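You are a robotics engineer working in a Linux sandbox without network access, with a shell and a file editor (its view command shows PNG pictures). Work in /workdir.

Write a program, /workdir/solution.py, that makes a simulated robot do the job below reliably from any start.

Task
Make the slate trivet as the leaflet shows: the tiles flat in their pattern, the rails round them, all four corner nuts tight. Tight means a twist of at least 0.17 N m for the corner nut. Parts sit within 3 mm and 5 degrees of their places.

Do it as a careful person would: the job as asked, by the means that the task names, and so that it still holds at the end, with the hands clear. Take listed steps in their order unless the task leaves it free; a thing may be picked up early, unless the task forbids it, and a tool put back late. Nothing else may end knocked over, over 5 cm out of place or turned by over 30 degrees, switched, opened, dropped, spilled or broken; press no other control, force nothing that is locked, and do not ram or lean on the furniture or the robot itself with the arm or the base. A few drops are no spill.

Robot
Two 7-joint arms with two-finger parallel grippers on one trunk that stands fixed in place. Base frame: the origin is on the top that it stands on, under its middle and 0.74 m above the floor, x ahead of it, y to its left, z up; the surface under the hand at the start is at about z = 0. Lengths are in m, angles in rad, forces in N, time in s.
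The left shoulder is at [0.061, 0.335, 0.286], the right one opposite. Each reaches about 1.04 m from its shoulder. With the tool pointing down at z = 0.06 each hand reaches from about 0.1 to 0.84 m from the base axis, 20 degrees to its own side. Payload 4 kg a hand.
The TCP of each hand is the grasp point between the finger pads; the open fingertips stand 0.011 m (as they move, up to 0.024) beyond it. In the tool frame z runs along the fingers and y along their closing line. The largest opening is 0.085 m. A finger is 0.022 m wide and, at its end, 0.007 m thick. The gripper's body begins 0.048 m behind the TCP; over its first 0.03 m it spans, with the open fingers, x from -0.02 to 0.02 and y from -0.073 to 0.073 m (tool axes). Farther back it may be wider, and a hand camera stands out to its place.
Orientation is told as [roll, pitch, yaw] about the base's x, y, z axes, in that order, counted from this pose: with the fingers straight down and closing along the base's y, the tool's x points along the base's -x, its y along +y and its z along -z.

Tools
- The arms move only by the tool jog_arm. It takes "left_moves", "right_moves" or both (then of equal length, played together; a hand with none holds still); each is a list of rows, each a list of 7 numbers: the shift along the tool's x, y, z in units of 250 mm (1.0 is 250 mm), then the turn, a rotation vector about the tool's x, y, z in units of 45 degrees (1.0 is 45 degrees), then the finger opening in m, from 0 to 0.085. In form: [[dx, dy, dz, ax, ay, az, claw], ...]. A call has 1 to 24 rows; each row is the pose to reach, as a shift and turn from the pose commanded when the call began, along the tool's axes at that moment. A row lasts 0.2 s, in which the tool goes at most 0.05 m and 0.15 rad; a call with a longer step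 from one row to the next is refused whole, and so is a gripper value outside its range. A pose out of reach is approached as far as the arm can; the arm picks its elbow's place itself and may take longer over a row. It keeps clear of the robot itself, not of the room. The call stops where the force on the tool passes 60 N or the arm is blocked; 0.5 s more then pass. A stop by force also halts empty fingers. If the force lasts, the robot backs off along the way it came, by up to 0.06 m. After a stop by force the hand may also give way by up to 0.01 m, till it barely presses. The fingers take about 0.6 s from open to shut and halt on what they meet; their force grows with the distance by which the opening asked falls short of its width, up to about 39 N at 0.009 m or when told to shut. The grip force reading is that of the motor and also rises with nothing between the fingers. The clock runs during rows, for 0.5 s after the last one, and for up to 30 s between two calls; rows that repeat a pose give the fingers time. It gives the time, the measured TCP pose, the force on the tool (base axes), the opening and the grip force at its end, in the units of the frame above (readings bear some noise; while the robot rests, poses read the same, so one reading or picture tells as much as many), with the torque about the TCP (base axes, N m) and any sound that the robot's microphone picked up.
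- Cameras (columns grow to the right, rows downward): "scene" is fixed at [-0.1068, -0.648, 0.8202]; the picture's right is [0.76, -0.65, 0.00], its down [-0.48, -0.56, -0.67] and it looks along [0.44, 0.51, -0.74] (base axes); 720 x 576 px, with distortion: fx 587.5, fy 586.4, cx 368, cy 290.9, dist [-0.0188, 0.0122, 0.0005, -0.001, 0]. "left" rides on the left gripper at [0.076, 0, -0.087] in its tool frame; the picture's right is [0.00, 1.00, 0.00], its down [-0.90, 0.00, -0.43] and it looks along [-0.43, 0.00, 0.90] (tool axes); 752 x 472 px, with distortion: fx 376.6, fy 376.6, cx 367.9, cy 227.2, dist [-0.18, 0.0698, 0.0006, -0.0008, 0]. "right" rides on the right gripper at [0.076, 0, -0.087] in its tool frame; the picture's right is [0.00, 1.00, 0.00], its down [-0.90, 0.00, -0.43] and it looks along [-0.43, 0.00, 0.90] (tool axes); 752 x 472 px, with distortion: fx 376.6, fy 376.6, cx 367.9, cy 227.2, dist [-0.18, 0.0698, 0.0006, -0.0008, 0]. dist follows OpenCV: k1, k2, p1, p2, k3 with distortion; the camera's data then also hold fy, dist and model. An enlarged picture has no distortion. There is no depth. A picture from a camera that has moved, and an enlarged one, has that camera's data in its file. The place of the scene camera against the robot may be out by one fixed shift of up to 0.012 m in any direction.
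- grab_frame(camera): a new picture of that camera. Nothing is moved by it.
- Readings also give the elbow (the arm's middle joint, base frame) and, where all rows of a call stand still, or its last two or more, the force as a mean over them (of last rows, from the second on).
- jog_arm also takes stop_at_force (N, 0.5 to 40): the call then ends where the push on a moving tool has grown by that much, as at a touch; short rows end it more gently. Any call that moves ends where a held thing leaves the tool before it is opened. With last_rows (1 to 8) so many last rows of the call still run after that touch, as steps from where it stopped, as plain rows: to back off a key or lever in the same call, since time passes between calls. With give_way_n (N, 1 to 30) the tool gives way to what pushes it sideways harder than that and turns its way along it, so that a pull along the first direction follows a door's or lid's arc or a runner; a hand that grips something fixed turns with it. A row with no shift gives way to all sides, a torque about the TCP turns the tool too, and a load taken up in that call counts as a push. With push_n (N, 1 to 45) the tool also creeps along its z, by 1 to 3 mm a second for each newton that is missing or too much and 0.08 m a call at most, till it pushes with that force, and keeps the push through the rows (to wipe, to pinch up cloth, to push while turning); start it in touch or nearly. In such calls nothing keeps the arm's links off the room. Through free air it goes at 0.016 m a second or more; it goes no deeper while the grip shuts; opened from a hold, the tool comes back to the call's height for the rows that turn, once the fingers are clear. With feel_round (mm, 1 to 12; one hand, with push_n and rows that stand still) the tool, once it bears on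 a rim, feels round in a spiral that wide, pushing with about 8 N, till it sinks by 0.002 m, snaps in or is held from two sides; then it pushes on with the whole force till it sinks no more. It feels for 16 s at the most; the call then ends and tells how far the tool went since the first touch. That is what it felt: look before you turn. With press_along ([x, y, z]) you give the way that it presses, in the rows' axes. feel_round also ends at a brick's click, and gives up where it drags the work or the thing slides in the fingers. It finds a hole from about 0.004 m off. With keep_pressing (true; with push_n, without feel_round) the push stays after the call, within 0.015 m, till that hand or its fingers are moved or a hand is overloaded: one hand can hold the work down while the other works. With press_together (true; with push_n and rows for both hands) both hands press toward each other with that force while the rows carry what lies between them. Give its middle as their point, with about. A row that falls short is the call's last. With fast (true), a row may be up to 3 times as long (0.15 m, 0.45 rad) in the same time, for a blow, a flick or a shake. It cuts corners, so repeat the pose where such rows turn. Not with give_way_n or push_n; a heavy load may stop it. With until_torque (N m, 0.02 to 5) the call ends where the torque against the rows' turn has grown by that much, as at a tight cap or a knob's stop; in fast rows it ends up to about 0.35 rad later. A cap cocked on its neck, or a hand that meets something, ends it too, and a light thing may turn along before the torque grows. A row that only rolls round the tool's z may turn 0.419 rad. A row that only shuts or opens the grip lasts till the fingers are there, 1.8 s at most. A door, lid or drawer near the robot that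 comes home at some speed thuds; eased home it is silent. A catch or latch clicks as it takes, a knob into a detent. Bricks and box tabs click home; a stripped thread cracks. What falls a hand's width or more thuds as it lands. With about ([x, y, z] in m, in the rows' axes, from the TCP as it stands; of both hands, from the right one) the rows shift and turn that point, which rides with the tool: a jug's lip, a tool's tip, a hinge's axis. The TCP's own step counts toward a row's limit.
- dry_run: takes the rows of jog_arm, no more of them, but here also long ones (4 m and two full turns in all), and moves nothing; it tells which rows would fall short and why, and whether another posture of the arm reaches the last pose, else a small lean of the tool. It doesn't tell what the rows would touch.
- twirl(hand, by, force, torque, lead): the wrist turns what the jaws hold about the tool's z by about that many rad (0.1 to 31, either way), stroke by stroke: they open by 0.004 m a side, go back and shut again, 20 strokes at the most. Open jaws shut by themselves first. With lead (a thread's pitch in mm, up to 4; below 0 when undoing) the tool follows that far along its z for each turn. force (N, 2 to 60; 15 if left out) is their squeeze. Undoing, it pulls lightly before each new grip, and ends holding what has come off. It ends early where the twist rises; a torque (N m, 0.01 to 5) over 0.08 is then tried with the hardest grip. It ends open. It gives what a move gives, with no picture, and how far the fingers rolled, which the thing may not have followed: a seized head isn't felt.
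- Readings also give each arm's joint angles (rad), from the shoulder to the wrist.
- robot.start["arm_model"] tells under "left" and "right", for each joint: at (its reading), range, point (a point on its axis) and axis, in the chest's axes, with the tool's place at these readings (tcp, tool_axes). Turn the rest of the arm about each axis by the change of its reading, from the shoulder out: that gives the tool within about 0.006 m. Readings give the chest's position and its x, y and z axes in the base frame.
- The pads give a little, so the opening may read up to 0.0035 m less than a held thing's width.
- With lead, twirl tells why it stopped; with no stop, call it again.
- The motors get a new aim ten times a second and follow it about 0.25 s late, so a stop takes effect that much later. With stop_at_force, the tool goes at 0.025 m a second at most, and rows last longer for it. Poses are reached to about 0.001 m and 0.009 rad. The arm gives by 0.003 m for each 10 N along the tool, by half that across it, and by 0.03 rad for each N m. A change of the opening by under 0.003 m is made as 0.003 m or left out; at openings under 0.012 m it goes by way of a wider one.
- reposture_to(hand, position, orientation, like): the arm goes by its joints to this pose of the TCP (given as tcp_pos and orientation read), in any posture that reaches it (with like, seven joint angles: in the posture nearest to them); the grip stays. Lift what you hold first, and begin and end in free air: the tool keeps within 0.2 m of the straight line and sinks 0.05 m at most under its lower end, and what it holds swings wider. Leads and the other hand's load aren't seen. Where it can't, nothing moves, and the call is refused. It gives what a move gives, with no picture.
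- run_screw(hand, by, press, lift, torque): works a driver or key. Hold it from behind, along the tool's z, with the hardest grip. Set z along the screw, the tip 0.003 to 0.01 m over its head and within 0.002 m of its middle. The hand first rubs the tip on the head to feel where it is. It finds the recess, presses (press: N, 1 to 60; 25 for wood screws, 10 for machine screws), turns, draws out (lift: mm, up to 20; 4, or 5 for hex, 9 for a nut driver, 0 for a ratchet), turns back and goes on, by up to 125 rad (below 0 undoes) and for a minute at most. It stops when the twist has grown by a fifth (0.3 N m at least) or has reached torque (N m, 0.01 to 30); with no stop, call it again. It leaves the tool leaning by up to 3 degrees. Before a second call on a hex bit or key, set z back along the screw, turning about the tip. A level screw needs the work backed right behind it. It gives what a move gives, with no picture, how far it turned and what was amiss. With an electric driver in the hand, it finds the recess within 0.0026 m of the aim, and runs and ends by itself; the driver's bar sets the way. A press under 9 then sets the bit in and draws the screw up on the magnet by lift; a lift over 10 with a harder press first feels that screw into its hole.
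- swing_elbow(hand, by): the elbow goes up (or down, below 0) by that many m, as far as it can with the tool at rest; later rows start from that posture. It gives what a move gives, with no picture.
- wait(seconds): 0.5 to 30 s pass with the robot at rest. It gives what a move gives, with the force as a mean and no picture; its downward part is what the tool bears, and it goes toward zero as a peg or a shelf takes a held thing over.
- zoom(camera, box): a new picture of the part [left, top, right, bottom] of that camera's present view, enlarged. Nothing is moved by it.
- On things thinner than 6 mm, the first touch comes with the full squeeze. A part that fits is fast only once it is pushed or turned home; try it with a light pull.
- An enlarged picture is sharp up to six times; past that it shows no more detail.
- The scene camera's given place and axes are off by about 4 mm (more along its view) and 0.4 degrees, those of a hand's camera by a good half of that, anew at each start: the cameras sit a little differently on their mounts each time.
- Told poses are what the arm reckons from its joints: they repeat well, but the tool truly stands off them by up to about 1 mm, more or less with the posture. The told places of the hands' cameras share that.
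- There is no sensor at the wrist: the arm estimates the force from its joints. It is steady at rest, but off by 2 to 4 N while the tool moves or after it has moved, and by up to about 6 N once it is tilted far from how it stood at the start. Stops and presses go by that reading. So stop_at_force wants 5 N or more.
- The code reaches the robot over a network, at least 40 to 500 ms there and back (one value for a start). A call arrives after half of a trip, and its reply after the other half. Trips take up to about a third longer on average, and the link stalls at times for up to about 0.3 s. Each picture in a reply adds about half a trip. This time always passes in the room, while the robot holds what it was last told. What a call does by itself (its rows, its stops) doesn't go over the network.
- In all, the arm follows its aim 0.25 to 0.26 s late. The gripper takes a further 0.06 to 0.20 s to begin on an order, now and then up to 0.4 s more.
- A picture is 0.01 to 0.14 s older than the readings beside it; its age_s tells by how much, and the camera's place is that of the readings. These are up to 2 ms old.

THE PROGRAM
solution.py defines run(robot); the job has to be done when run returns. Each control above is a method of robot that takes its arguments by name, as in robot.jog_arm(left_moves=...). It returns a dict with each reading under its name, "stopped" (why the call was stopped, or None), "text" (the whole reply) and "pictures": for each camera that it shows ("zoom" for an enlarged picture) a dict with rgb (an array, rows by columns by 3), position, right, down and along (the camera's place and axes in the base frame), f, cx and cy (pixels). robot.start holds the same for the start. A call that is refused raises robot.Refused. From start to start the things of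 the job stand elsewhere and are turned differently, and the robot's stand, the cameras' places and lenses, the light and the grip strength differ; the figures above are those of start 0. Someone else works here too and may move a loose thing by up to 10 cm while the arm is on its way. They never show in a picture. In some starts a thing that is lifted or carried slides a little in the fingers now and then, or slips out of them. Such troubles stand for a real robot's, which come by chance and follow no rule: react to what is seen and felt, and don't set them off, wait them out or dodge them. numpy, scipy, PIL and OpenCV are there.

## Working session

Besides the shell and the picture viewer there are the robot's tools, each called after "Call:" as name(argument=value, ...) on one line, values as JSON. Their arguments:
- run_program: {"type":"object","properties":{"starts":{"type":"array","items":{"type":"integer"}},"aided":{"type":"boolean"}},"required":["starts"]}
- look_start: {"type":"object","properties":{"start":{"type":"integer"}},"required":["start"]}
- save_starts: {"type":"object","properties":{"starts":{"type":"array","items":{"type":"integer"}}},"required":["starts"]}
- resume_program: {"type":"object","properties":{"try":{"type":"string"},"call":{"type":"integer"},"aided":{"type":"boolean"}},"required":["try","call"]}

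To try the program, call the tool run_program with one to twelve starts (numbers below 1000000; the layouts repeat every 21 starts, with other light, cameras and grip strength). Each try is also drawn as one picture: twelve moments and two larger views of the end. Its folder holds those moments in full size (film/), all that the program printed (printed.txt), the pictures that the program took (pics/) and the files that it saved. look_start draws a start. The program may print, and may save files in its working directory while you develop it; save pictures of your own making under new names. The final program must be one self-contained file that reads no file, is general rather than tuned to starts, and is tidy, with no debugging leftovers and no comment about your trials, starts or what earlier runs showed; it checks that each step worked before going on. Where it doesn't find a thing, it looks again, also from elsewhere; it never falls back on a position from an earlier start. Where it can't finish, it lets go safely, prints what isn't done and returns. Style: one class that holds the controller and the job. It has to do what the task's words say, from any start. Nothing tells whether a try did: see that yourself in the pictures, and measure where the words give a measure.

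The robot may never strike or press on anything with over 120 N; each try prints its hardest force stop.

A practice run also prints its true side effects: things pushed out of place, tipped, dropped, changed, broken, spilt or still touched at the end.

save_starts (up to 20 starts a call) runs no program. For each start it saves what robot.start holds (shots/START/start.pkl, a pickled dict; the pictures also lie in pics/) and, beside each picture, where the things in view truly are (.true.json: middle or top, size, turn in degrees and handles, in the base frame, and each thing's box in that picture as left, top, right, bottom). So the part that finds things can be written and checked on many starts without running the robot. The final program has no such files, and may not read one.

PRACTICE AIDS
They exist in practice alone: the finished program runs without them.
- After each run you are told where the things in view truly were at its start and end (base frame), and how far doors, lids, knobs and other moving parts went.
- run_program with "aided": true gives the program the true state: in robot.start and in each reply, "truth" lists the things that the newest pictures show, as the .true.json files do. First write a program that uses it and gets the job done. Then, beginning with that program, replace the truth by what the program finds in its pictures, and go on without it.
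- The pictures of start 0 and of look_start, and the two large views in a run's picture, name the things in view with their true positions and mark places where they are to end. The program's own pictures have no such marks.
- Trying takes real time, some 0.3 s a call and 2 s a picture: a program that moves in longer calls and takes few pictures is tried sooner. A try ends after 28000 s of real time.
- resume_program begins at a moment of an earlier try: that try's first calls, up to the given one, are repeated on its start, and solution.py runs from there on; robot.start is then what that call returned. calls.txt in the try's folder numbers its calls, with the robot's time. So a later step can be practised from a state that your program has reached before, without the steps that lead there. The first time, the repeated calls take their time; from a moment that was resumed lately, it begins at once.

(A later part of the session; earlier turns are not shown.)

Call:
run_program(starts=[105,106,107,108,109,110,111,112,113,114,115,116], aided=false)

```text
start 105: the program ran to its end; ended at 1597 s after 652 calls; force stops 0; side effects: none; picture: runs/039_start105/film.png
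truly, at the start (base frame, m): trivet board middle [0.457, -0.118, 0.025], turned -92.0 degrees; long rail middle [0.225, -0.084, 0.008], turned -90.0 degrees; short rail middle [0.352, 0.081, 0.008], turned -6.0 degrees; long rail middle [0.293, -0.187, 0.008], turned -91.0 degrees; short rail middle [0.457, -0.338, 0.008], turned 0.0 degrees; orange square tile middle [0.36, -0.473, 0.006], turned 91.0 degrees; green square tile middle [0.219, -0.29, 0.006], turned -108.0 degrees; green square tile middle [0.304, 0.234, 0.006], turned 27.0 degrees; beige corner tile middle [0.531, 0.163, 0.006], turned -117.0 degrees; beige corner tile middle [0.593, -0.433, 0.006], turned 80.0 degrees; beige corner tile middle [0.156, -0.393, 0.006], turned 171.0 degrees; beige corner tile middle [0.423, 0.253, 0.006], turned -37.0 degrees; black end tile middle [0.358, -0.571, 0.006], turned -103.0 degrees; grey end tile middle [0.319, 0.376, 0.006], turned -157.0 degrees; grey end tile middle [0.546, 0.311, 0.006], turned -159.0 degrees; black end tile middle [0.617, -0.317, 0.006], turned -143.0 degrees
truly, at the end (base frame, m): trivet board middle [0.457, -0.119, 0.025], turned -92.0 degrees; long rail middle [0.54, -0.122, 0.028], turned -92.0 degrees; short rail middle [0.463, 0.006, 0.028], turned -2.0 degrees; long rail middle [0.373, -0.116, 0.028], turned -92.0 degrees; short rail middle [0.452, -0.244, 0.028], turned -3.0 degrees; orange square tile middle [0.421, -0.117, 0.026], turned 133.0 degrees; orange square tile middle [0.491, -0.12, 0.026], turned -137.0 degrees; green square tile middle [0.456, -0.154, 0.026], turned -137.0 degrees; green square tile middle [0.458, -0.084, 0.026], turned 43.0 degrees; beige corner tile middle [0.496, -0.083, 0.026],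 turned 178.0 degrees; beige corner tile middle [0.493, -0.157, 0.026], turned 88.0 degrees; beige corner tile middle [0.42, -0.08, 0.026], turned -93.0 degrees; beige corner tile middle [0.419, -0.154, 0.026], turned -2.0 degrees; black end tile middle [0.489, -0.21, 0.026], turned -92.0 degrees; grey end tile middle [0.418, -0.207, 0.026], turned 88.0 degrees; grey end tile middle [0.495, -0.03, 0.026], turned 87.0 degrees
  130.1 s  long rail laid, 0.3 mm and 0.3 degrees off
  155.4 s  long rail laid, 1.1 mm and 0.0 degrees off
  177.0 s  orange tile laid, 0.5 mm and 0.1 degrees off
  213.1 s  orange tile laid, 0.5 mm and 0.2 degrees off
  241.9 s  green tile laid, 0.1 mm and 0.2 degrees off
  276.2 s  green tile laid, 0.6 mm and 0.1 degrees off
  308.6 s  beige tile laid, 0.6 mm and 0.1 degrees off
  344.9 s  beige tile laid, 0.6 mm and 0.2 degrees off
  371.3 s  beige tile laid, 1.0 mm and 0.2 degrees off
  402.6 s  beige tile laid, 0.4 mm and 0.3 degrees off
  437.0 s  black tile laid, 0.7 mm and 0.7 degrees off
  477.5 s  black tile laid, 0.4 mm and 0.2 degrees off
  514.1 s  grey tile laid, 0.5 mm and 0.1 degrees off
  546.5 s  grey tile laid, 0.6 mm and 0.2 degrees off
  579.8 s  short rail laid, 1.0 mm and 0.5 degrees off
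  612.6 s  short rail laid, 1.0 mm and 0.0 degrees off
  637.1 s  nut laid, 0.5 mm and 0.0 degrees off
  846.7 s  nut tight
  869.8 s  nut laid, 0.7 mm and 0.0 degrees off
 1079.4 s  nut tight
 1110.6 s  nut laid, 0.3 mm and 0.0 degrees off
 1325.8 s  nut tight
 1370.5 s  nut laid, 0.4 mm and 0.0 degrees off
 1574.9 s  nut tight
 1578.4 s  the black tile needs a closer look
 1581.3 s  black tile laid, 0.8 mm and 0.5 degrees off
 1583.6 s  the black tile needs a closer look
 1586.5 s  black tile laid, 0.8 mm and 0.5 degrees off
 1588.5 s  the black tile needs a closer look
 1591.5 s  black tile laid, 0.7 mm and 0.4 degrees off
 1596.5 s  the trivet is finished

start 106: the program ran to its end; ended at 1666 s after 754 calls; force stops 0; side effects: none; picture: runs/039_start106/film.png
truly, at the start (base frame, m): trivet board middle [0.445, -0.001, 0.025], turned -93.0 degrees; long rail middle [0.132, -0.043, 0.008], turned 107.0 degrees; short rail middle [0.458, 0.197, 0.008], turned 4.0 degrees; long rail middle [0.251, -0.008, 0.008], turned -103.0 degrees; short rail middle [0.44, -0.193, 0.008], turned 2.0 degrees; orange square tile middle [0.566, 0.316, 0.006], turned 34.0 degrees; orange square tile middle [0.574, -0.269, 0.006], turned 38.0 degrees; green square tile middle [0.208, -0.466, 0.006], turned 180.0 degrees; green square tile middle [0.68, 0.398, 0.006], turned -173.0 degrees; beige corner tile middle [0.391, 0.307, 0.006], turned -93.0 degrees; beige corner tile middle [0.408, -0.263, 0.006], turned -100.0 degrees; beige corner tile middle [0.528, -0.388, 0.006], turned 157.0 degrees; beige corner tile middle [0.271, 0.343, 0.006], turned -114.0 degrees; black end tile middle [0.171, -0.318, 0.006], turned -11.0 degrees; grey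 end tile middle [0.206, 0.229, 0.006], turned -155.0 degrees; grey end tile middle [0.459, 0.511, 0.006], turned -56.0 degrees
truly, at the end (base frame, m): trivet board middle [0.445, -0.001, 0.025], turned -93.0 degrees; long rail middle [0.529, -0.006, 0.028], turned 87.0 degrees; short rail middle [0.451, 0.124, 0.028], turned -3.0 degrees; long rail middle [0.362, 0.004, 0.028], turned -93.0 degrees; short rail middle [0.439, -0.126, 0.028], turned -3.0 degrees; orange square tile middle [0.48, -0.002, 0.026], turned -48.0 degrees; orange square tile middle [0.411, 0.0, 0.026], turned 132.0 degrees; green square tile middle [0.443, -0.037, 0.026], turned 132.0 degrees; green square tile middle [0.447, 0.033, 0.026], turned 132.0 degrees; beige corner tile middle [0.41, 0.038, 0.026], turned -93.0 degrees; beige corner tile middle [0.406, -0.036, 0.026], turned -3.0 degrees; beige corner tile middle [0.486, 0.034, 0.026], turned 177.0 degrees; beige corner tile middle [0.48, -0.04, 0.026], turned 87.0 degrees; black end tile middle [0.476, -0.093, 0.026], turned 87.0 degrees; grey end tile middle [0.406, -0.09, 0.026], turned -93.0 degrees; grey end tile middle [0.485, 0.087, 0.026], turned -93.0 degrees
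  106.4 s  long rail laid, 0.7 mm and 0.1 degrees off
  130.9 s  long rail laid, 0.7 mm and 0.2 degrees off
  161.9 s  orange tile laid, 0.2 mm and 0.3 degrees off
  196.2 s  orange tile laid, 0.7 mm and 0.5 degrees off
  226.5 s  green tile laid, 0.9 mm and 0.1 degrees off
  254.4 s  green tile laid, 0.9 mm and 0.0 degrees off
  282.4 s  beige tile laid, 0.8 mm and 0.2 degrees off
  312.0 s  beige tile laid, 0.5 mm and 0.1 degrees off
  338.2 s  beige tile laid, 0.4 mm and 0.4 degrees off
  381.1 s  beige tile laid, 0.3 mm and 0.3 degrees off
  418.5 s  black tile laid, 0.4 mm and 0.2 degrees off
  469.8 s  the black tile isn't where it was
  632.3 s  black tile laid, 0.5 mm and 0.4 degrees off
  647.0 s  the grey tile stopped 15 mm above its place
  659.5 s  the grey tile stopped 15 mm above its place
  680.6 s  grey tile laid, 0.1 mm and 0.0 degrees off
  711.4 s  grey tile laid, 0.7 mm and 0.0 degrees off
  735.6 s  short rail laid, 1.0 mm and 0.3 degrees off
  756.9 s  short rail laid, 0.7 mm and 0.3 degrees off
  770.3 s  nut laid, 0.1 mm and 0.0 degrees off
  972.4 s  nut tight
  986.8 s  nut laid, 0.4 mm and 0.0 degrees off
 1188.2 s  nut tight
 1203.8 s  nut laid, 0.3 mm and 0.0 degrees off
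 1402.4 s  nut tight
 1442.4 s  nut laid, 0.4 mm and 0.0 degrees off
 1644.8 s  nut tight
 1650.2 s  the black tile needs a closer look
 1652.6 s  black tile laid, 1.2 mm and 0.1 degrees off
 1654.2 s  the black tile needs a closer look
 1656.8 s  black tile laid, 1.2 mm and 0.1 degrees off
 1658.5 s  the black tile needs a closer look
 1661.6 s  black tile laid, 1.2 mm and 0.1 degrees off
 1665.7 s  the trivet is finished

start 107: the program ran to its end; ended at 1827 s after 762 calls; force stops 0; side effects: none; picture: runs/039_start107/film.png
truly, at the start (base frame, m): trivet board middle [0.403, 0.01, 0.025], turned -93.0 degrees; long rail middle [0.094, 0.025, 0.008], turned 90.0 degrees; short rail middle [0.384, 0.183, 0.008], turned -1.0 degrees; long rail middle [0.258, -0.018, 0.008], turned -89.0 degrees; short rail middle [0.39, -0.189, 0.008], turned -5.0 degrees; orange square tile middle [0.463, 0.288, 0.006], turned 147.0 degrees; orange square tile middle [0.309, -0.426, 0.006], turned 29.0 degrees; green square tile middle [0.423, -0.367, 0.006], turned 71.0 degrees; green square tile middle [0.166, 0.035, 0.006], turned -100.0 degrees; beige corner tile middle [0.302, 0.264, 0.006], turned -152.0 degrees; beige corner tile middle [0.603, -0.388, 0.006], turned 117.0 degrees; beige corner tile middle [0.369, -0.269, 0.006], turned 80.0 degrees; beige corner tile middle [0.332, 0.37, 0.006], turned -103.0 degrees; black end tile middle [0.029, -0.131, 0.006], turned 20.0 degrees; grey end tile middle [0.225, 0.419, 0.006], turned 90.0 degrees; black end tile middle [0.205, -0.45, 0.006], turned 93.0 degrees
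truly, at the end (base frame, m): trivet board middle [0.403, 0.01, 0.025], turned -93.0 degrees; long rail middle [0.487, 0.006, 0.028], turned 87.0 degrees; short rail middle [0.409, 0.135, 0.028], turned -3.0 degrees; long rail middle [0.319, 0.014, 0.028], turned -93.0 degrees; short rail middle [0.397, -0.116, 0.028], turned -3.0 degrees; orange square tile middle [0.368, 0.011, 0.026], turned 132.0 degrees; orange square tile middle [0.438, 0.008, 0.026], turned 42.0 degrees; green square tile middle [0.401, -0.026, 0.026], turned 132.0 degrees; green square tile middle [0.405, 0.045, 0.026], turned -138.0 degrees; beige corner tile middle [0.365, -0.027, 0.026], turned -3.0 degrees; beige corner tile middle [0.442, 0.044, 0.026], turned 177.0 degrees; beige corner tile middle [0.44, -0.029, 0.026], turned 87.0 degrees; beige corner tile middle [0.367, 0.047, 0.026], turned -93.0 degrees; black end tile middle [0.434, -0.082, 0.026], turned 87.0 degrees; grey end tile middle [0.443, 0.097, 0.026], turned -93.0 degrees; grey end tile middle [0.364, -0.079, 0.026], turned 87.0 degrees
  131.4 s  long rail laid, 1.5 mm and 0.0 degrees off
  163.3 s  long rail laid, 1.1 mm and 0.0 degrees off
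  195.2 s  orange tile laid, 0.5 mm and 0.1 degrees off
  222.0 s  orange tile laid, 0.4 mm and 0.4 degrees off
  249.9 s  green tile laid, 0.7 mm and 0.3 degrees off
  282.0 s  green tile laid, 0.9 mm and 0.5 degrees off
  310.3 s  beige tile laid, 0.9 mm and 0.2 degrees off
  352.7 s  beige tile laid, 0.9 mm and 0.2 degrees off
  387.6 s  beige tile laid, 1.1 mm and 0.1 degrees off
  436.6 s  beige tile laid, 0.3 mm and 0.5 degrees off
  475.5 s  black tile laid, 1.4 mm and 0.5 degrees off
  545.4 s  black tile laid, 0.6 mm and 0.0 degrees off
  577.5 s  grey tile laid, 1.1 mm and 0.2 degrees off
  607.8 s  grey tile laid, 0.4 mm and 0.0 degrees off
  642.6 s  short rail laid, 0.1 mm and 0.2 degrees off
  644.8 s  the black tile needs a closer look
  648.3 s  black tile laid, 1.0 mm and 0.2 degrees off
  650.5 s  the black tile needs a closer look
  653.4 s  black tile laid, 0.9 mm and 0.2 degrees off
  691.4 s  short rail laid, 1.0 mm and 0.3 degrees off
  716.9 s  nut laid, 0.2 mm and 0.0 degrees off
  926.9 s  nut tight
  972.8 s  nut laid, 0.2 mm and 0.0 degrees off
 1229.4 s  nut tight
 1279.5 s  nut laid, 0.4 mm and 0.0 degrees off
 1492.2 s  nut tight
 1526.1 s  the nut slipped out of the right hand
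 1602.2 s  nut laid, 0.5 mm and 0.0 degrees off
 1816.1 s  nut tight
 1818.5 s  the black tile needs a closer look
 1821.8 s  black tile laid, 0.7 mm and 0.1 degrees off
 1826.4 s  the trivet is finished

start 108: the program ran to its end; ended at 1667 s after 709 calls; force stops 0; side effects: none; picture: runs/039_start108/film.png
truly, at the start (base frame, m): trivet board middle [0.437, 0.022, 0.025], turned -90.0 degrees; long rail middle [0.177, 0.003, 0.008], turned -91.0 degrees; short rail middle [0.451, 0.224, 0.008], turned 9.0 degrees; long rail middle [0.26, -0.078, 0.008], turned -96.0 degrees; short rail middle [0.642, -0.383, 0.008], turned 107.0 degrees; orange square tile middle [0.15, 0.288, 0.006], turned 77.0 degrees; orange square tile middle [0.367, -0.479, 0.006], turned 168.0 degrees; green square tile middle [0.236, -0.37, 0.006], turned 99.0 degrees; green square tile middle [0.494, 0.343, 0.006], turned -86.0 degrees; beige corner tile middle [0.638, 0.271, 0.006], turned -89.0 degrees; beige corner tile middle [0.361, -0.235, 0.006], turned -161.0 degrees; beige corner tile middle [0.457, -0.269, 0.006], turned -102.0 degrees; beige corner tile middle [0.409, 0.502, 0.006], turned 164.0 degrees; black end tile middle [0.135, -0.217, 0.006], turned 112.0 degrees; grey end tile middle [0.271, 0.212, 0.006], turned -38.0 degrees; grey end tile middle [0.35, 0.363, 0.006], turned 174.0 degrees
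truly, at the end (base frame, m): trivet board middle [0.437, 0.022, 0.025], turned -90.0 degrees; long rail middle [0.52, 0.022, 0.028], turned -90.0 degrees; short rail middle [0.438, 0.147, 0.028], turned 0.0 degrees; long rail middle [0.353, 0.023, 0.028], turned -90.0 degrees; short rail middle [0.436, -0.103, 0.028], turned 180.0 degrees; orange square tile middle [0.402, 0.021, 0.026], turned 45.0 degrees; orange square tile middle [0.471, 0.022, 0.026], turned -135.0 degrees; green square tile middle [0.437, -0.014, 0.026], turned 135.0 degrees; green square tile middle [0.437, 0.056, 0.026], turned -135.0 degrees; beige corner tile middle [0.399, -0.015, 0.026], turned 0.0 degrees; beige corner tile middle [0.475, 0.059, 0.026], turned 179.0 degrees; beige corner tile middle [0.399, 0.059, 0.026], turned -90.0 degrees; beige corner tile middle [0.473, -0.016, 0.026], turned 90.0 degrees; black end tile middle [0.402, 0.113, 0.026], turned 90.0 degrees; grey end tile middle [0.472, 0.111, 0.026], turned -91.0 degrees; grey end tile middle [0.402, -0.068, 0.026], turned 90.0 degrees
  127.8 s  long rail laid, 0.5 mm and 0.3 degrees off
  163.2 s  long rail laid, 1.2 mm and 0.1 degrees off
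  191.9 s  orange tile laid, 0.5 mm and 0.2 degrees off
  256.7 s  orange tile laid, 0.7 mm and 0.3 degrees off
  286.3 s  green tile laid, 0.6 mm and 0.0 degrees off
  320.3 s  green tile laid, 0.4 mm and 0.1 degrees off
  345.0 s  beige tile laid, 0.2 mm and 0.4 degrees off
  371.0 s  beige tile laid, 0.2 mm and 0.1 degrees off
  411.4 s  beige tile laid, 0.4 mm and 0.3 degrees off
  421.0 s  the fingers did not close on the beige tile as they should
  493.2 s  beige tile laid, 0.3 mm and 0.1 degrees off
  532.7 s  black tile laid, 0.7 mm and 0.2 degrees off
  576.5 s  black tile laid, 0.5 mm and 0.0 degrees off
  602.2 s  grey tile laid, 0.6 mm and 0.0 degrees off
  627.9 s  grey tile laid, 0.7 mm and 0.3 degrees off
  657.4 s  short rail laid, 0.9 mm and 0.3 degrees off
  685.7 s  short rail laid, 0.6 mm and 0.4 degrees off
  703.8 s  nut laid, 0.4 mm and 0.0 degrees off
  913.2 s  nut tight
  936.3 s  nut laid, 0.4 mm and 0.0 degrees off
 1144.3 s  nut tight
 1181.7 s  nut laid, 0.6 mm and 0.0 degrees off
 1406.2 s  nut tight
 1452.2 s  nut laid, 0.3 mm and 0.0 degrees off
 1658.1 s  nut tight
 1666.7 s  the trivet is finished

start 109: the program ran to its end; ended at 1941 s after 736 calls; force stops 0; side effects: none; picture: runs/039_start109/film.png
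truly, at the start (base frame, m): trivet board middle [0.419, -0.197, 0.025], turned -92.0 degrees; long rail middle [0.188, -0.136, 0.008], turned -91.0 degrees; short rail middle [0.359, 0.138, 0.008], turned -101.0 degrees; long rail middle [0.282, -0.29, 0.008], turned -93.0 degrees; short rail middle [0.423, -0.384, 0.008], turned 10.0 degrees; orange square tile middle [0.228, 0.11, 0.006], turned -154.0 degrees; orange square tile middle [0.362, -0.663, 0.006], turned -41.0 degrees; green square tile middle [0.364, -0.526, 0.006], turned 39.0 degrees; green square tile middle [0.095, 0.017, 0.006], turned -82.0 degrees; beige corner tile middle [0.595, 0.282, 0.006], turned 18.0 degrees; beige corner tile middle [0.246, -0.631, 0.006], turned 44.0 degrees; beige corner tile middle [0.47, -0.514, 0.006], turned 43.0 degrees; beige corner tile middle [0.397, 0.313, 0.006], turned 5.0 degrees; black end tile middle [0.152, -0.422, 0.006], turned 28.0 degrees; grey end tile middle [0.468, 0.032, 0.006], turned -108.0 degrees; grey end tile middle [0.694, 0.086, 0.006], turned 112.0 degrees
truly, at the end (base frame, m): trivet board middle [0.418, -0.197, 0.025], turned -93.0 degrees; long rail middle [0.335, -0.193, 0.028], turned -93.0 degrees; short rail middle [0.425, -0.071, 0.028], turned 178.0 degrees; long rail middle [0.502, -0.2, 0.028], turned -93.0 degrees; short rail middle [0.414, -0.321, 0.028], turned -3.0 degrees; orange square tile middle [0.384, -0.195, 0.026], turned 132.0 degrees; orange square tile middle [0.453, -0.198, 0.026], turned 42.0 degrees; green square tile middle [0.417, -0.232, 0.026], turned 133.0 degrees; green square tile middle [0.421, -0.161, 0.026], turned -47.0 degrees; beige corner tile middle [0.458, -0.161, 0.026], turned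 177.0 degrees; beige corner tile middle [0.38, -0.232, 0.026], turned -2.0 degrees; beige corner tile middle [0.455, -0.235, 0.026], turned 87.0 degrees; beige corner tile middle [0.383, -0.159, 0.026], turned -93.0 degrees; black end tile middle [0.389, -0.104, 0.026], turned 87.0 degrees; grey end tile middle [0.458, -0.108, 0.026], turned -93.0 degrees; grey end tile middle [0.38, -0.285, 0.026], turned 88.0 degrees
  146.8 s  long rail laid, 1.5 mm and 0.1 degrees off
  190.0 s  long rail laid, 1.7 mm and 0.0 degrees off
  202.0 s  the fingers did not close on the orange tile as they should
  257.2 s  orange tile laid, 0.5 mm and 0.2 degrees off
  289.3 s  orange tile laid, 0.3 mm and 0.8 degrees off
  319.4 s  green tile laid, 0.8 mm and 0.1 degrees off
  353.7 s  green tile laid, 0.6 mm and 0.2 degrees off
  387.4 s  beige tile laid, 0.5 mm and 0.1 degrees off
  427.4 s  beige tile laid, 0.5 mm and 0.3 degrees off
  442.3 s  the beige tile slipped out of the left hand
  475.2 s  beige tile laid, 0.5 mm and 0.3 degrees off
  509.8 s  beige tile laid, 0.3 mm and 0.2 degrees off
  545.6 s  black tile laid, 0.9 mm and 0.2 degrees off
  597.3 s  black tile laid, 1.5 mm and 0.0 degrees off
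  630.7 s  grey tile laid, 0.7 mm and 0.1 degrees off
  700.9 s  grey tile laid, 0.5 mm and 0.3 degrees off
  730.7 s  short rail laid, 0.5 mm and 0.4 degrees off
  733.0 s  the black tile needs a closer look
  736.4 s  black tile laid, 0.6 mm and 0.1 degrees off
  739.8 s  the black tile needs a closer look
  743.9 s  black tile laid, 0.6 mm and 0.0 degrees off
  746.8 s  the black tile needs a closer look
  750.9 s  black tile laid, 0.7 mm and 0.1 degrees off
  790.9 s  short rail laid, 1.2 mm and 0.4 degrees off
  812.3 s  nut laid, 0.8 mm and 0.0 degrees off
 1025.8 s  nut tight
 1048.1 s  nut laid, 1.0 mm and 0.0 degrees off
 1349.9 s  nut tight
 1373.3 s  nut laid, 0.7 mm and 0.0 degrees off
 1641.3 s  nut tight
 1687.3 s  nut laid, 0.9 mm and 0.0 degrees off
 1919.8 s  nut tight
 1923.7 s  the black tile needs a closer look
 1936.2 s  black tile laid, 1.4 mm and 0.0 degrees off
 1941.1 s  the trivet is finished

start 110: the program ran to its end; ended at 1920 s after 801 calls; force stops 0; side effects: none; picture: runs/039_start110/film.png
truly, at the start (base frame, m): trivet board middle [0.49, -0.049, 0.025], turned 175.0 degrees; long rail middle [0.541, 0.229, 0.008], turned -8.0 degrees; short rail middle [0.999, -0.02, 0.008], turned 97.0 degrees; long rail middle [0.577, 0.139, 0.008], turned -5.0 degrees; short rail middle [0.273, -0.06, 0.008], turned -80.0 degrees; orange square tile middle [0.931, -0.168, 0.006], turned -172.0 degrees; orange square tile middle [0.155, -0.097, 0.006], turned 174.0 degrees; green square tile middle [0.286, 0.23, 0.006], turned 118.0 degrees; green square tile middle [0.699, 0.051, 0.006], turned 174.0 degrees; beige corner tile middle [0.695, -0.115, 0.006], turned -113.0 degrees; beige corner tile middle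 [0.152, 0.07, 0.006], turned 18.0 degrees; beige corner tile middle [0.038, 0.108, 0.006], turned 42.0 degrees; beige corner tile middle [0.768, 0.309, 0.006], turned 10.0 degrees; black end tile middle [0.25, 0.142, 0.006], turned -137.0 degrees; grey end tile middle [0.772, 0.097, 0.006], turned -163.0 degrees; grey end tile middle [0.836, -0.06, 0.006], turned -32.0 degrees
truly, at the end (base frame, m): trivet board middle [0.489, -0.049, 0.025], turned 175.0 degrees; long rail middle [0.481, -0.133, 0.028], turned -5.0 degrees; short rail middle [0.614, -0.062, 0.028], turned 84.0 degrees; long rail middle [0.498, 0.033, 0.028], turned -6.0 degrees; short rail middle [0.365, -0.037, 0.028], turned -96.0 degrees; orange square tile middle [0.485, -0.084, 0.026], turned -141.0 degrees; orange square tile middle [0.493, -0.015, 0.026], turned 130.0 degrees; green square tile middle [0.454, -0.046, 0.026], turned 130.0 degrees; green square tile middle [0.524, -0.052, 0.026], turned 129.0 degrees; beige corner tile middle [0.53, -0.016, 0.026], turned 174.0 degrees; beige corner tile middle [0.523, -0.09, 0.026], turned 84.0 degrees; beige corner tile middle [0.449, -0.083, 0.026], turned -6.0 degrees; beige corner tile middle [0.456, -0.009, 0.026], turned -95.0 degrees; black end tile middle [0.582, -0.023, 0.026], turned 174.0 degrees; grey end tile middle [0.576, -0.094, 0.026], turned 174.0 degrees; grey end tile middle [0.403, -0.006, 0.026], turned -6.0 degrees
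  135.2 s  long rail laid, 1.1 mm and 0.0 degrees off
  168.7 s  long rail laid, 3.9 mm and 0.2 degrees off
  193.3 s  orange tile laid, 0.3 mm and 0.1 degrees off
  241.2 s  orange tile laid, 0.6 mm and 0.5 degrees off
  266.0 s  green tile laid, 0.7 mm and 0.2 degrees off
  297.6 s  green tile laid, 0.4 mm and 0.2 degrees off
  329.7 s  beige tile laid, 0.9 mm and 0.0 degrees off
  359.5 s  beige tile laid, 0.2 mm and 0.2 degrees off
  396.9 s  beige tile laid, 0.4 mm and 0.1 degrees off
  461.9 s  beige tile laid, 0.1 mm and 0.4 degrees off
  490.6 s  black tile laid, 0.7 mm and 0.0 degrees off
  542.2 s  black tile laid, 0.7 mm and 0.1 degrees off
  579.9 s  grey tile laid, 0.4 mm and 0.3 degrees off
  608.5 s  grey tile laid, 0.4 mm and 0.1 degrees off
  612.7 s  the black tile needs a closer look
  622.8 s  black tile laid, 0.7 mm and 0.6 degrees off
  658.3 s  short rail laid, 0.8 mm and 0.5 degrees off
  660.2 s  the black tile needs a closer look
  670.2 s  black tile laid, 0.4 mm and 0.1 degrees off
  682.8 s  the left hand fell short of its aim
  686.7 s  the left hand fell short of its aim
  817.6 s  short rail laid, 1.1 mm and 0.0 degrees off
  831.6 s  nut laid, 1.0 mm and 0.0 degrees off
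 1036.8 s  nut tight
 1039.7 s  the right hand has no clear way
 1066.6 s  nut laid, 0.4 mm and 0.0 degrees off
 1326.1 s  nut tight
 1374.3 s  nut laid, 0.5 mm and 0.0 degrees off
 1630.9 s  nut tight
 1679.9 s  nut laid, 0.7 mm and 0.0 degrees off
 1911.8 s  nut tight
 1919.8 s  the trivet is finished

start 111: the program ran to its end; ended at 1515 s after 658 calls; force stops 0; side effects: none; picture: runs/039_start111/film.png
truly, at the start (base frame, m): trivet board middle [0.447, 0.022, 0.025], turned -91.0 degrees; long rail middle [0.193, 0.029, 0.008], turned -99.0 degrees; short rail middle [0.412, 0.221, 0.008], turned 14.0 degrees; long rail middle [0.297, 0.012, 0.008], turned -92.0 degrees; short rail middle [0.449, -0.179, 0.008], turned -16.0 degrees; orange square tile middle [0.547, 0.435, 0.006], turned -114.0 degrees; orange square tile middle [0.169, -0.283, 0.006], turned 92.0 degrees; green square tile middle [0.413, -0.339, 0.006], turned -45.0 degrees; green square tile middle [0.267, 0.235, 0.006], turned -169.0 degrees; beige corner tile middle [0.564, 0.297, 0.006], turned -161.0 degrees; beige corner tile middle [0.274, -0.24, 0.006], turned 175.0 degrees; beige corner tile middle [0.659, -0.292, 0.006], turned 68.0 degrees; beige corner tile middle [0.33, 0.5, 0.006], turned -31.0 degrees; black end tile middle [0.162, -0.191, 0.006], turned -41.0 degrees; grey end tile middle [0.177, 0.23, 0.006], turned 20.0 degrees; grey end tile middle [0.348, 0.374, 0.006], turned -85.0 degrees
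truly, at the end (base frame, m): trivet board middle [0.45, 0.022, 0.025], turned -90.0 degrees; long rail middle [0.534, 0.022, 0.028], turned -90.0 degrees; short rail middle [0.45, 0.147, 0.028], turned 0.0 degrees; long rail middle [0.367, 0.022, 0.028], turned -90.0 degrees; short rail middle [0.451, -0.104, 0.028], turned 0.0 degrees; orange square tile middle [0.486, 0.022, 0.026], turned 135.0 degrees; orange square tile middle [0.415, 0.021, 0.026], turned 45.0 degrees; green square tile middle [0.45, -0.014, 0.026], turned -45.0 degrees; green square tile middle [0.45, 0.057, 0.026], turned -135.0 degrees; beige corner tile middle [0.488, 0.059, 0.026], turned -180.0 degrees; beige corner tile middle [0.413, -0.016, 0.026], turned 0.0 degrees; beige corner tile middle [0.488, -0.016, 0.026], turned 90.0 degrees; beige corner tile middle [0.412, 0.058, 0.026], turned -90.0 degrees; black end tile middle [0.415, 0.112, 0.026], turned 90.0 degrees; grey end tile middle [0.415, -0.068, 0.026], turned 90.0 degrees; grey end tile middle [0.486, 0.112, 0.026], turned -90.0 degrees
  109.8 s  long rail laid, 0.4 mm and 0.3 degrees off
  137.4 s  long rail laid, 1.2 mm and 0.1 degrees off
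  165.4 s  orange tile laid, 0.3 mm and 0.1 degrees off
  198.6 s  orange tile laid, 1.1 mm and 0.1 degrees off
  225.3 s  green tile laid, 0.9 mm and 0.1 degrees off
  250.6 s  green tile laid, 0.9 mm and 0.0 degrees off
  275.4 s  beige tile laid, 0.3 mm and 0.0 degrees off
  301.5 s  beige tile laid, 0.8 mm and 0.3 degrees off
  333.8 s  beige tile laid, 0.8 mm and 0.0 degrees off
  362.8 s  beige tile laid, 0.2 mm and 0.0 degrees off
  398.2 s  black tile laid, 0.4 mm and 0.0 degrees off
  442.6 s  black tile laid, 0.5 mm and 0.3 degrees off
  475.3 s  grey tile laid, 0.6 mm and 0.0 degrees off
  488.4 s  the grey tile slipped out of the left hand
  519.5 s  grey tile laid, 0.8 mm and 0.2 degrees off
  554.2 s  short rail laid, 0.8 mm and 0.1 degrees off
  556.3 s  the black tile needs a closer look
  558.7 s  black tile laid, 0.7 mm and 0.0 degrees off
  560.6 s  the black tile needs a closer look
  563.3 s  black tile laid, 0.7 mm and 0.1 degrees off
  565.6 s  the black tile needs a closer look
  568.6 s  black tile laid, 0.7 mm and 0.1 degrees off
  594.5 s  short rail laid, 1.7 mm and 0.2 degrees off
  615.6 s  nut laid, 0.7 mm and 0.0 degrees off
  821.8 s  nut tight
  839.5 s  nut laid, 0.1 mm and 0.0 degrees off
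 1044.5 s  nut tight
 1062.8 s  nut laid, 0.3 mm and 0.0 degrees off
 1265.2 s  nut tight
 1288.7 s  nut laid, 0.6 mm and 0.0 degrees off
 1492.8 s  nut tight
 1495.1 s  the black tile needs a closer look
 1498.3 s  black tile laid, 0.9 mm and 0.0 degrees off
 1500.3 s  the black tile needs a closer look
 1503.2 s  black tile laid, 0.9 mm and 0.0 degrees off
 1505.1 s  the black tile needs a closer look
 1507.8 s  black tile laid, 0.6 mm and 0.0 degrees off
 1514.5 s  the trivet is finished

start 112: the program ran to its end; ended at 1063 s after 513 calls; force stops 0; side effects: none; picture: runs/039_start112/film.png
truly, at the start (base frame, m): trivet board middle [0.449, -0.117, 0.025], turned -45.0 degrees; long rail middle [0.329, -0.257, 0.008], turned -52.0 degrees; short rail middle [0.261, -0.061, 0.008], turned 43.0 degrees; long rail middle [0.214, -0.349, 0.008], turned -46.0 degrees; short rail middle [0.56, -0.24, 0.008], turned -135.0 degrees; orange square tile middle [-0.023, -0.105, 0.006], turned 88.0 degrees; orange square tile middle [0.695, -0.413, 0.006], turned -8.0 degrees; green square tile middle [0.448, -0.408, 0.006], turned -155.0 degrees; green square tile middle [0.14, 0.209, 0.006], turned 108.0 degrees; beige corner tile middle [0.281, 0.083, 0.006], turned -13.0 degrees; beige corner tile middle [0.655, -0.563, 0.006], turned -132.0 degrees; beige corner tile middle [0.641, -0.325, 0.006], turned -169.0 degrees; beige corner tile middle [0.335, 0.208, 0.006], turned 0.0 degrees; black end tile middle [0.785, -0.486, 0.006], turned -83.0 degrees; grey end tile middle [0.025, 0.167, 0.006], turned -72.0 degrees; grey end tile middle [0.099, 0.03, 0.006], turned 42.0 degrees
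truly, at the end (base frame, m): trivet board middle [0.449, -0.117, 0.025], turned -45.0 degrees; long rail middle [0.39, -0.176, 0.028], turned -45.0 degrees; short rail middle [0.261, -0.061, 0.008], turned 43.0 degrees; long rail middle [0.508, -0.058, 0.028], turned -45.0 degrees; short rail middle [0.56, -0.24, 0.008], turned -135.0 degrees; orange square tile middle [0.474, -0.092, 0.026], turned 90.0 degrees; orange square tile middle [0.424, -0.142, 0.026], turned 0.0 degrees; green square tile middle [0.474, -0.142, 0.026], turned -90.0 degrees; green square tile middle [0.425, -0.092, 0.026], turned 0.0 degrees; beige corner tile middle [0.396, -0.116, 0.026], turned -45.0 degrees; beige corner tile middle [0.502, -0.118, 0.026], turned 135.0 degrees; beige corner tile middle [0.45, -0.064, 0.026], turned -135.0 degrees; beige corner tile middle [0.335, 0.208, 0.006], turned 0.0 degrees; black end tile middle [0.785, -0.486, 0.006], turned -83.0 degrees; grey end tile middle [0.025, 0.167, 0.006], turned -72.0 degrees; grey end tile middle [0.099, 0.03, 0.006], turned 42.0 degrees
  128.8 s  long rail laid, 0.5 mm and 0.2 degrees off
  159.3 s  long rail laid, 0.6 mm and 0.2 degrees off
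  183.4 s  orange tile laid, 0.8 mm and 0.3 degrees off
  197.1 s  the left hand has no clear way
  262.3 s  orange tile laid, 1.1 mm and 0.0 degrees off
  286.0 s  green tile laid, 0.3 mm and 0.0 degrees off
  317.7 s  green tile laid, 0.5 mm and 0.2 degrees off
  340.4 s  beige tile laid, 0.6 mm and 0.2 degrees off
  370.4 s  beige tile laid, 0.4 mm and 0.1 degrees off
  405.6 s  beige tile laid, 0.5 mm and 0.2 degrees off
  487.8 s  the beige tile on side 0 isn't where it was
  499.2 s  the beige tile on side 0 isn't where it was
  525.3 s  the beige tile on side 0 isn't where it was
  564.1 s  the fingers did not close on the beige tile as they should
  585.6 s  the fingers did not close on the beige tile as they should
  595.0 s  the beige tile isn't where it was
  617.2 s  the beige tile isn't where it was
  624.6 s  the beige tile isn't where it was
  634.5 s  the beige tile isn't where it was
  741.2 s  the beige tile on side 2 isn't where it was
  761.1 s  the beige tile isn't where it was
  790.1 s  the fingers did not close on the beige tile as they should
  799.7 s  the fingers did not close on the beige tile as they should
  805.9 s  the beige tile isn't where it was
  837.5 s  the beige tile isn't where it was
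  850.6 s  the beige tile isn't where it was
  877.6 s  the fingers did not close on the beige tile as they should
  886.8 s  the fingers did not close on the beige tile as they should
  893.1 s  the beige tile isn't where it was
  928.9 s  the beige tile isn't where it was
  947.7 s  the beige tile isn't where it was
  981.9 s  the beige tile on side 0 isn't where it was
  998.1 s  the beige tile on side 0 isn't where it was
 1017.6 s  the beige tile on side 0 isn't where it was
 1059.9 s  the beige tile on side 0 isn't where it was
 1059.9 s  giving up: too much has gone wrong with this step
 1063.3 s  not done: beige tile, black tile, black tile, grey tile, grey tile, short rail, short rail, nut, nut, nut, nut

start 113: the program ran to its end; ended at 1074 s after 533 calls; force stops 0; side effects: none; picture: runs/039_start113/film.png
truly, at the start (base frame, m): trivet board middle [0.438, 0.098, 0.025], turned -95.0 degrees; long rail middle [0.136, 0.116, 0.008], turned -64.0 degrees; short rail middle [0.429, 0.279, 0.008], turned 3.0 degrees; long rail middle [0.291, 0.118, 0.008], turned -89.0 degrees; short rail middle [0.467, -0.106, 0.008], turned 3.0 degrees; orange square tile middle [0.365, 0.468, 0.006], turned -68.0 degrees; orange square tile middle [0.503, -0.179, 0.006], turned 89.0 degrees; green square tile middle [0.383, -0.197, 0.006], turned 151.0 degrees; green square tile middle [0.313, 0.613, 0.006], turned 79.0 degrees; beige corner tile middle [0.546, 0.368, 0.006], turned -65.0 degrees; beige corner tile middle [0.142, -0.203, 0.006], turned 61.0 degrees; beige corner tile middle [0.407, -0.342, 0.006], turned -70.0 degrees; beige corner tile middle [0.588, 0.552, 0.006], turned 5.0 degrees; black end tile middle [0.223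, -0.089, 0.006], turned -102.0 degrees; grey end tile middle [0.308, 0.351, 0.006], turned -109.0 degrees; grey end tile middle [0.161, 0.413, 0.006], turned 92.0 degrees
truly, at the end (base frame, m): trivet board middle [0.438, 0.098, 0.025], turned -95.0 degrees; long rail middle [0.521, 0.089, 0.028], turned -95.0 degrees; short rail middle [0.429, 0.279, 0.008], turned 3.0 degrees; long rail middle [0.354, 0.105, 0.028], turned -96.0 degrees; short rail middle [0.467, -0.106, 0.008], turned 3.0 degrees; orange square tile middle [0.403, 0.101, 0.026], turned -140.0 degrees; orange square tile middle [0.472, 0.094, 0.026], turned 130.0 degrees; green square tile middle [0.435, 0.063, 0.026], turned 130.0 degrees; green square tile middle [0.441, 0.132, 0.026], turned 40.0 degrees; beige corner tile middle [0.404, 0.138, 0.026], turned -95.0 degrees; beige corner tile middle [0.472, 0.057, 0.026], turned 85.0 degrees; beige corner tile middle [0.398, 0.064, 0.026], turned -5.0 degrees; black end tile middle [0.465, 0.005, 0.026], turned -95.0 degrees; grey end tile middle [0.308, 0.351, 0.006], turned -109.0 degrees; grey end tile middle [0.161, 0.413, 0.006], turned 92.0 degrees; black end tile middle [0.267, -0.225, 0.006], turned 91.0 degrees
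  125.3 s  long rail laid, 1.6 mm and 0.0 degrees off
  160.8 s  long rail laid, 1.2 mm and 0.2 degrees off
  193.3 s  orange tile laid, 0.8 mm and 0.1 degrees off
  229.2 s  orange tile laid, 0.1 mm and 0.3 degrees off
  260.9 s  green tile laid, 0.4 mm and 0.2 degrees off
  292.6 s  green tile laid, 0.6 mm and 0.0 degrees off
  322.7 s  beige tile laid, 1.1 mm and 0.0 degrees off
  363.7 s  beige tile laid, 0.9 mm and 0.1 degrees off
  398.2 s  beige tile laid, 0.1 mm and 0.0 degrees off
  453.6 s  beige tile laid, 0.5 mm and 0.0 degrees off
  493.6 s  black tile laid, 0.6 mm and 0.2 degrees off
  575.0 s  the fingers did not close on the black tile as they should
  612.6 s  the black tile on side 1 isn't where it was
  621.8 s  the black tile on side 0 isn't where it was
  649.0 s  the black tile on side 0 isn't where it was
  670.1 s  the fingers did not close on the black tile as they should
  691.6 s  the fingers did not close on the black tile as they should
  710.6 s  the fingers did not close on the black tile as they should
  728.9 s  the fingers did not close on the black tile as they should
  764.6 s  the black tile on side 1 isn't where it was
  773.7 s  the black tile on side 1 isn't where it was
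  786.6 s  the black tile on side 1 isn't where it was
  803.9 s  the black tile on side 1 isn't where it was
  842.8 s  the black tile on side 1 isn't where it was
  928.5 s  the fingers did not close on the black tile as they should
  982.0 s  the fingers did not close on the black tile as they should
 1001.6 s  the fingers did not close on the black tile as they should
 1015.0 s  the black tile on side 1 isn't where it was
 1028.0 s  the black tile on side 1 isn't where it was
 1041.4 s  the black tile on side 1 isn't where it was
 1066.7 s  the black tile on side 0 isn't where it was
 1066.7 s  giving up: too much has gone wrong with this step
 1073.3 s  not done: black tile, grey tile, grey tile, short rail, short rail, nut, nut, nut, nut

start 114: the program ran to its end; ended at 1729 s after 747 calls; force stops 0; side effects: none; picture: runs/039_start114/film.png
truly, at the start (base frame, m): trivet board middle [0.455, 0.008, 0.025], turned -91.0 degrees; long rail middle [0.19, -0.02, 0.008], turned -86.0 degrees; short rail middle [0.452, 0.22, 0.008], turned 17.0 degrees; long rail middle [0.267, 0.021, 0.008], turned -85.0 degrees; short rail middle [0.406, -0.201, 0.008], turned -5.0 degrees; orange square tile middle [0.409, 0.315, 0.006], turned -112.0 degrees; orange square tile middle [0.094, -0.161, 0.006], turned -153.0 degrees; green square tile middle [0.254, -0.224, 0.006], turned -4.0 degrees; green square tile middle [0.272, 0.498, 0.006], turned -64.0 degrees; beige corner tile middle [0.605, 0.366, 0.006], turned 109.0 degrees; beige corner tile middle [0.185, -0.416, 0.006], turned 108.0 degrees; beige corner tile middle [0.426, -0.344, 0.006], turned 169.0 degrees; beige corner tile middle [0.459, 0.411, 0.006], turned 143.0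 degrees; black end tile middle [0.396, -0.47, 0.006], turned 36.0 degrees; grey end tile middle [0.268, 0.223, 0.006], turned 31.0 degrees; grey end tile middle [0.271, 0.331, 0.006], turned -132.0 degrees
truly, at the end (base frame, m): trivet board middle [0.454, 0.008, 0.025], turned -91.0 degrees; long rail middle [0.538, 0.007, 0.028], turned -91.0 degrees; short rail middle [0.456, 0.133, 0.028], turned -1.0 degrees; long rail middle [0.371, 0.01, 0.028], turned -91.0 degrees; short rail middle [0.453, -0.117, 0.028], turned -1.0 degrees; orange square tile middle [0.489, 0.007, 0.026], turned -136.0 degrees; orange square tile middle [0.419, 0.009, 0.026], turned 133.0 degrees; green square tile middle [0.454, -0.027, 0.026], turned 44.0 degrees; green square tile middle [0.454, 0.043, 0.026], turned -46.0 degrees; beige corner tile middle [0.417, -0.029, 0.026], turned -1.0 degrees; beige corner tile middle [0.418, 0.045, 0.026], turned -91.0 degrees; beige corner tile middle [0.493, 0.045, 0.026], turned 179.0 degrees; beige corner tile middle [0.491, -0.03, 0.026], turned 89.0 degrees; black end tile middle [0.421, 0.1, 0.026], turned 89.0 degrees; grey end tile middle [0.418, -0.081, 0.026], turned 89.0 degrees; grey end tile middle [0.491, 0.097, 0.026], turned -91.0 degrees
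   97.5 s  the long rail slipped out of the left hand
  137.4 s  long rail laid, 0.3 mm and 0.3 degrees off
  171.5 s  long rail laid, 0.8 mm and 0.1 degrees off
  200.8 s  orange tile laid, 0.8 mm and 0.0 degrees off
  232.5 s  orange tile laid, 0.5 mm and 1.0 degrees off
  243.0 s  the green tile slipped out of the right hand
  274.3 s  green tile laid, 0.6 mm and 0.1 degrees off
  303.3 s  green tile laid, 0.5 mm and 0.6 degrees off
  329.6 s  beige tile laid, 0.5 mm and 0.1 degrees off
  363.4 s  beige tile laid, 0.3 mm and 0.2 degrees off
  395.5 s  beige tile laid, 0.4 mm and 0.0 degrees off
  455.3 s  beige tile laid, 0.4 mm and 0.1 degrees off
  493.0 s  black tile laid, 0.5 mm and 0.1 degrees off
  503.8 s  the black tile slipped out of the right hand
  517.9 s  the black tile slipped out of the right hand
  531.2 s  the fingers did not close on the black tile as they should
  597.6 s  black tile laid, 1.7 mm and 0.0 degrees off
  635.4 s  grey tile laid, 0.5 mm and 0.4 degrees off
  667.9 s  grey tile laid, 0.5 mm and 0.2 degrees off
  696.2 s  short rail laid, 1.2 mm and 0.1 degrees off
  723.0 s  short rail laid, 1.1 mm and 0.3 degrees off
  741.1 s  nut laid, 0.6 mm and 0.0 degrees off
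  963.7 s  nut tight
  986.9 s  nut laid, 0.6 mm and 0.0 degrees off
 1195.4 s  nut tight
 1238.8 s  nut laid, 0.4 mm and 0.0 degrees off
 1451.1 s  nut tight
 1503.2 s  nut laid, 0.9 mm and 0.0 degrees off
 1711.2 s  nut tight
 1713.4 s  the black tile needs a closer look
 1723.7 s  black tile laid, 0.8 mm and 0.4 degrees off
 1728.8 s  the trivet is finished

start 115: the program ran to its end; ended at 1480 s after 692 calls; force stops 0; side effects: none; picture: runs/039_start115/film.png
truly, at the start (base frame, m): trivet board middle [0.412, 0.011, 0.025], turned -92.0 degrees; long rail middle [0.186, 0.025, 0.008], turned -101.0 degrees; short rail middle [0.462, 0.196, 0.008], turned 5.0 degrees; long rail middle [0.281, -0.011, 0.008], turned -89.0 degrees; short rail middle [0.473, -0.171, 0.008], turned -7.0 degrees; orange square tile middle [0.249, 0.487, 0.006], turned 42.0 degrees; orange square tile middle [0.265, -0.198, 0.006], turned 13.0 degrees; green square tile middle [0.364, 0.278, 0.006], turned -42.0 degrees; beige corner tile middle [0.452, 0.293, 0.006], turned -89.0 degrees; beige corner tile middle [0.173, -0.291, 0.006], turned -118.0 degrees; beige corner tile middle [0.46, -0.275, 0.006], turned -97.0 degrees; beige corner tile middle [0.487, 0.432, 0.006], turned 49.0 degrees; black end tile middle [0.312, -0.31, 0.006], turned 115.0 degrees; grey end tile middle [0.17, 0.384, 0.006], turned 140.0 degrees; grey end tile middle [0.614, 0.277, 0.006], turned -163.0 degrees; black end tile middle [0.568, -0.311, 0.006], turned -1.0 degrees
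truly, at the end (base frame, m): trivet board middle [0.411, 0.011, 0.025], turned -92.0 degrees; long rail middle [0.495, 0.007, 0.028], turned -92.0 degrees; short rail middle [0.417, 0.136, 0.028], turned -2.0 degrees; long rail middle [0.328, 0.013, 0.028], turned -92.0 degrees; short rail middle [0.406, -0.115, 0.028], turned -2.0 degrees; orange square tile middle [0.447, 0.009, 0.026], turned 43.0 degrees; orange square tile middle [0.376, 0.012, 0.026], turned 43.0 degrees; green square tile middle [0.41, -0.024, 0.026], turned -137.0 degrees; green square tile middle [0.413, 0.045, 0.026], turned -47.0 degrees; beige corner tile middle [0.45, 0.046, 0.026], turned 178.0 degrees; beige corner tile middle [0.448, -0.028, 0.026], turned 88.0 degrees; beige corner tile middle [0.373, -0.025, 0.026], turned -2.0 degrees; beige corner tile middle [0.375, 0.049, 0.026], turned -92.0 degrees; black end tile middle [0.379, 0.103, 0.026], turned 88.0 degrees; grey end tile middle [0.45, 0.099, 0.026], turned 88.0 degrees; grey end tile middle [0.373, -0.078, 0.026], turned 88.0 degrees
   89.4 s  long rail laid, 0.9 mm and 0.1 degrees off
  112.4 s  long rail laid, 0.4 mm and 0.1 degrees off
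  142.4 s  orange tile laid, 0.3 mm and 0.0 degrees off
  170.8 s  orange tile laid, 0.3 mm and 0.0 degrees off
  202.2 s  green tile laid, 0.6 mm and 0.1 degrees off
  232.2 s  green tile laid, 0.8 mm and 0.2 degrees off
  255.2 s  beige tile laid, 0.3 mm and 0.3 degrees off
  284.4 s  beige tile laid, 0.8 mm and 0.0 degrees off
  309.4 s  beige tile laid, 0.5 mm and 0.0 degrees off
  357.0 s  beige tile laid, 0.9 mm and 0.2 degrees off
  393.7 s  black tile laid, 0.6 mm and 0.3 degrees off
  428.3 s  black tile laid, 1.5 mm and 0.1 degrees off
  461.4 s  grey tile laid, 0.7 mm and 0.3 degrees off
  489.3 s  grey tile laid, 0.4 mm and 0.1 degrees off
  492.1 s  the black tile needs a closer look
  506.9 s  black tile laid, 0.7 mm and 0.1 degrees off
  530.9 s  short rail laid, 0.3 mm and 0.3 degrees off
  532.5 s  the black tile needs a closer look
  535.1 s  black tile laid, 1.5 mm and 0.2 degrees off
  537.7 s  the black tile needs a closer look
  550.1 s  black tile laid, 0.5 mm and 0.0 degrees off
  576.6 s  short rail laid, 1.4 mm and 0.1 degrees off
  590.4 s  nut laid, 0.3 mm and 0.0 degrees off
  793.7 s  nut tight
  808.5 s  nut laid, 0.1 mm and 0.0 degrees off
 1008.2 s  nut tight
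 1028.3 s  nut laid, 0.6 mm and 0.0 degrees off
 1226.3 s  nut tight
 1267.2 s  nut laid, 0.6 mm and 0.0 degrees off
 1465.4 s  nut tight
 1467.1 s  the black tile needs a closer look
 1475.0 s  black tile laid, 1.0 mm and 0.1 degrees off
 1480.2 s  the trivet is finished

start 116: the program ran to its end; ended at 1774 s after 686 calls; force stops 0; side effects: none; picture: runs/039_start116/film.png
truly, at the start (base frame, m): trivet board middle [0.436, -0.131, 0.025], turned -42.0 degrees; long rail middle [0.244, -0.32, 0.008], turned -46.0 degrees; short rail middle [0.316, 0.0, 0.008], turned 45.0 degrees; long rail middle [0.346, -0.241, 0.008], turned -47.0 degrees; short rail middle [0.583, -0.261, 0.008], turned 35.0 degrees; orange square tile middle [0.008, -0.111, 0.006], turned -10.0 degrees; orange square tile middle [0.569, -0.456, 0.006], turned 170.0 degrees; green square tile middle [0.466, -0.466, 0.006], turned -59.0 degrees; green square tile middle [0.138, 0.185, 0.006], turned -101.0 degrees; beige corner tile middle [0.26, 0.088, 0.006], turned -69.0 degrees; beige corner tile middle [0.659, -0.566, 0.006], turned 87.0 degrees; beige corner tile middle [0.649, -0.34, 0.006], turned 31.0 degrees; beige corner tile middle [0.297, 0.317, 0.006], turned -16.0 degrees; black end tile middle [0.435, -0.568, 0.006], turned 129.0 degrees; grey end tile middle [0.151, -0.049, 0.006], turned 43.0 degrees; grey end tile middle [0.43, 0.245, 0.006], turned -118.0 degrees
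truly, at the end (base frame, m): trivet board middle [0.436, -0.131, 0.025], turned -42.0 degrees; long rail middle [0.493, -0.069, 0.028], turned -42.0 degrees; short rail middle [0.344, -0.046, 0.028], turned 48.0 degrees; long rail middle [0.38, -0.193, 0.028], turned -43.0 degrees; short rail middle [0.529, -0.215, 0.028], turned 48.0 degrees; orange square tile middle [0.46, -0.105, 0.026], turned -87.0 degrees; orange square tile middle [0.414, -0.156, 0.026], turned -177.0 degrees; green square tile middle [0.462, -0.154, 0.026], turned 3.0 degrees; green square tile middle [0.411, -0.107, 0.026], turned -87.0 degrees; beige corner tile middle [0.384, -0.134, 0.026], turned -42.0 degrees; beige corner tile middle [0.489, -0.128, 0.026], turned 138.0 degrees; beige corner tile middle [0.44, -0.184, 0.026], turned 48.0 degrees; beige corner tile middle [0.433, -0.079, 0.026], turned -132.0 degrees; black end tile middle [0.528, -0.165, 0.026], turned 138.0 degrees; grey end tile middle [0.393, -0.045, 0.026], turned 138.0 degrees; grey end tile middle [0.479, -0.218, 0.026], turned 138.0 degrees
  140.2 s  long rail laid, 1.2 mm and 0.3 degrees off
  171.1 s  long rail laid, 1.0 mm and 0.2 degrees off
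  211.3 s  orange tile laid, 1.1 mm and 0.2 degrees off
  275.0 s  orange tile laid, 0.1 mm and 0.0 degrees off
  306.3 s  green tile laid, 0.4 mm and 0.1 degrees off
  339.7 s  green tile laid, 0.6 mm and 0.5 degrees off
  370.8 s  beige tile laid, 0.6 mm and 0.1 degrees off
  406.4 s  beige tile laid, 0.9 mm and 0.2 degrees off
  444.9 s  beige tile laid, 1.0 mm and 0.3 degrees off
  493.1 s  beige tile laid, 0.8 mm and 0.3 degrees off
  538.0 s  black tile laid, 0.5 mm and 0.5 degrees off
  617.3 s  black tile laid, 1.2 mm and 0.2 degrees off
  674.6 s  grey tile laid, 0.6 mm and 0.3 degrees off
  709.3 s  grey tile laid, 0.5 mm and 0.1 degrees off
  738.7 s  short rail laid, 0.8 mm and 0.1 degrees off
  770.8 s  short rail laid, 0.5 mm and 0.3 degrees off
  788.7 s  nut laid, 0.4 mm and 0.0 degrees off
 1006.3 s  nut tight
 1028.6 s  nut laid, 0.5 mm and 0.0 degrees off
 1243.7 s  nut tight
 1271.4 s  nut laid, 0.6 mm and 0.0 degrees off
 1490.6 s  nut tight
 1540.7 s  nut laid, 0.6 mm and 0.0 degrees off
 1752.0 s  nut tight
 1757.5 s  the black tile needs a closer look
 1768.9 s  black tile laid, 0.7 mm and 0.3 degrees off
 1774.1 s  the trivet is finished
```

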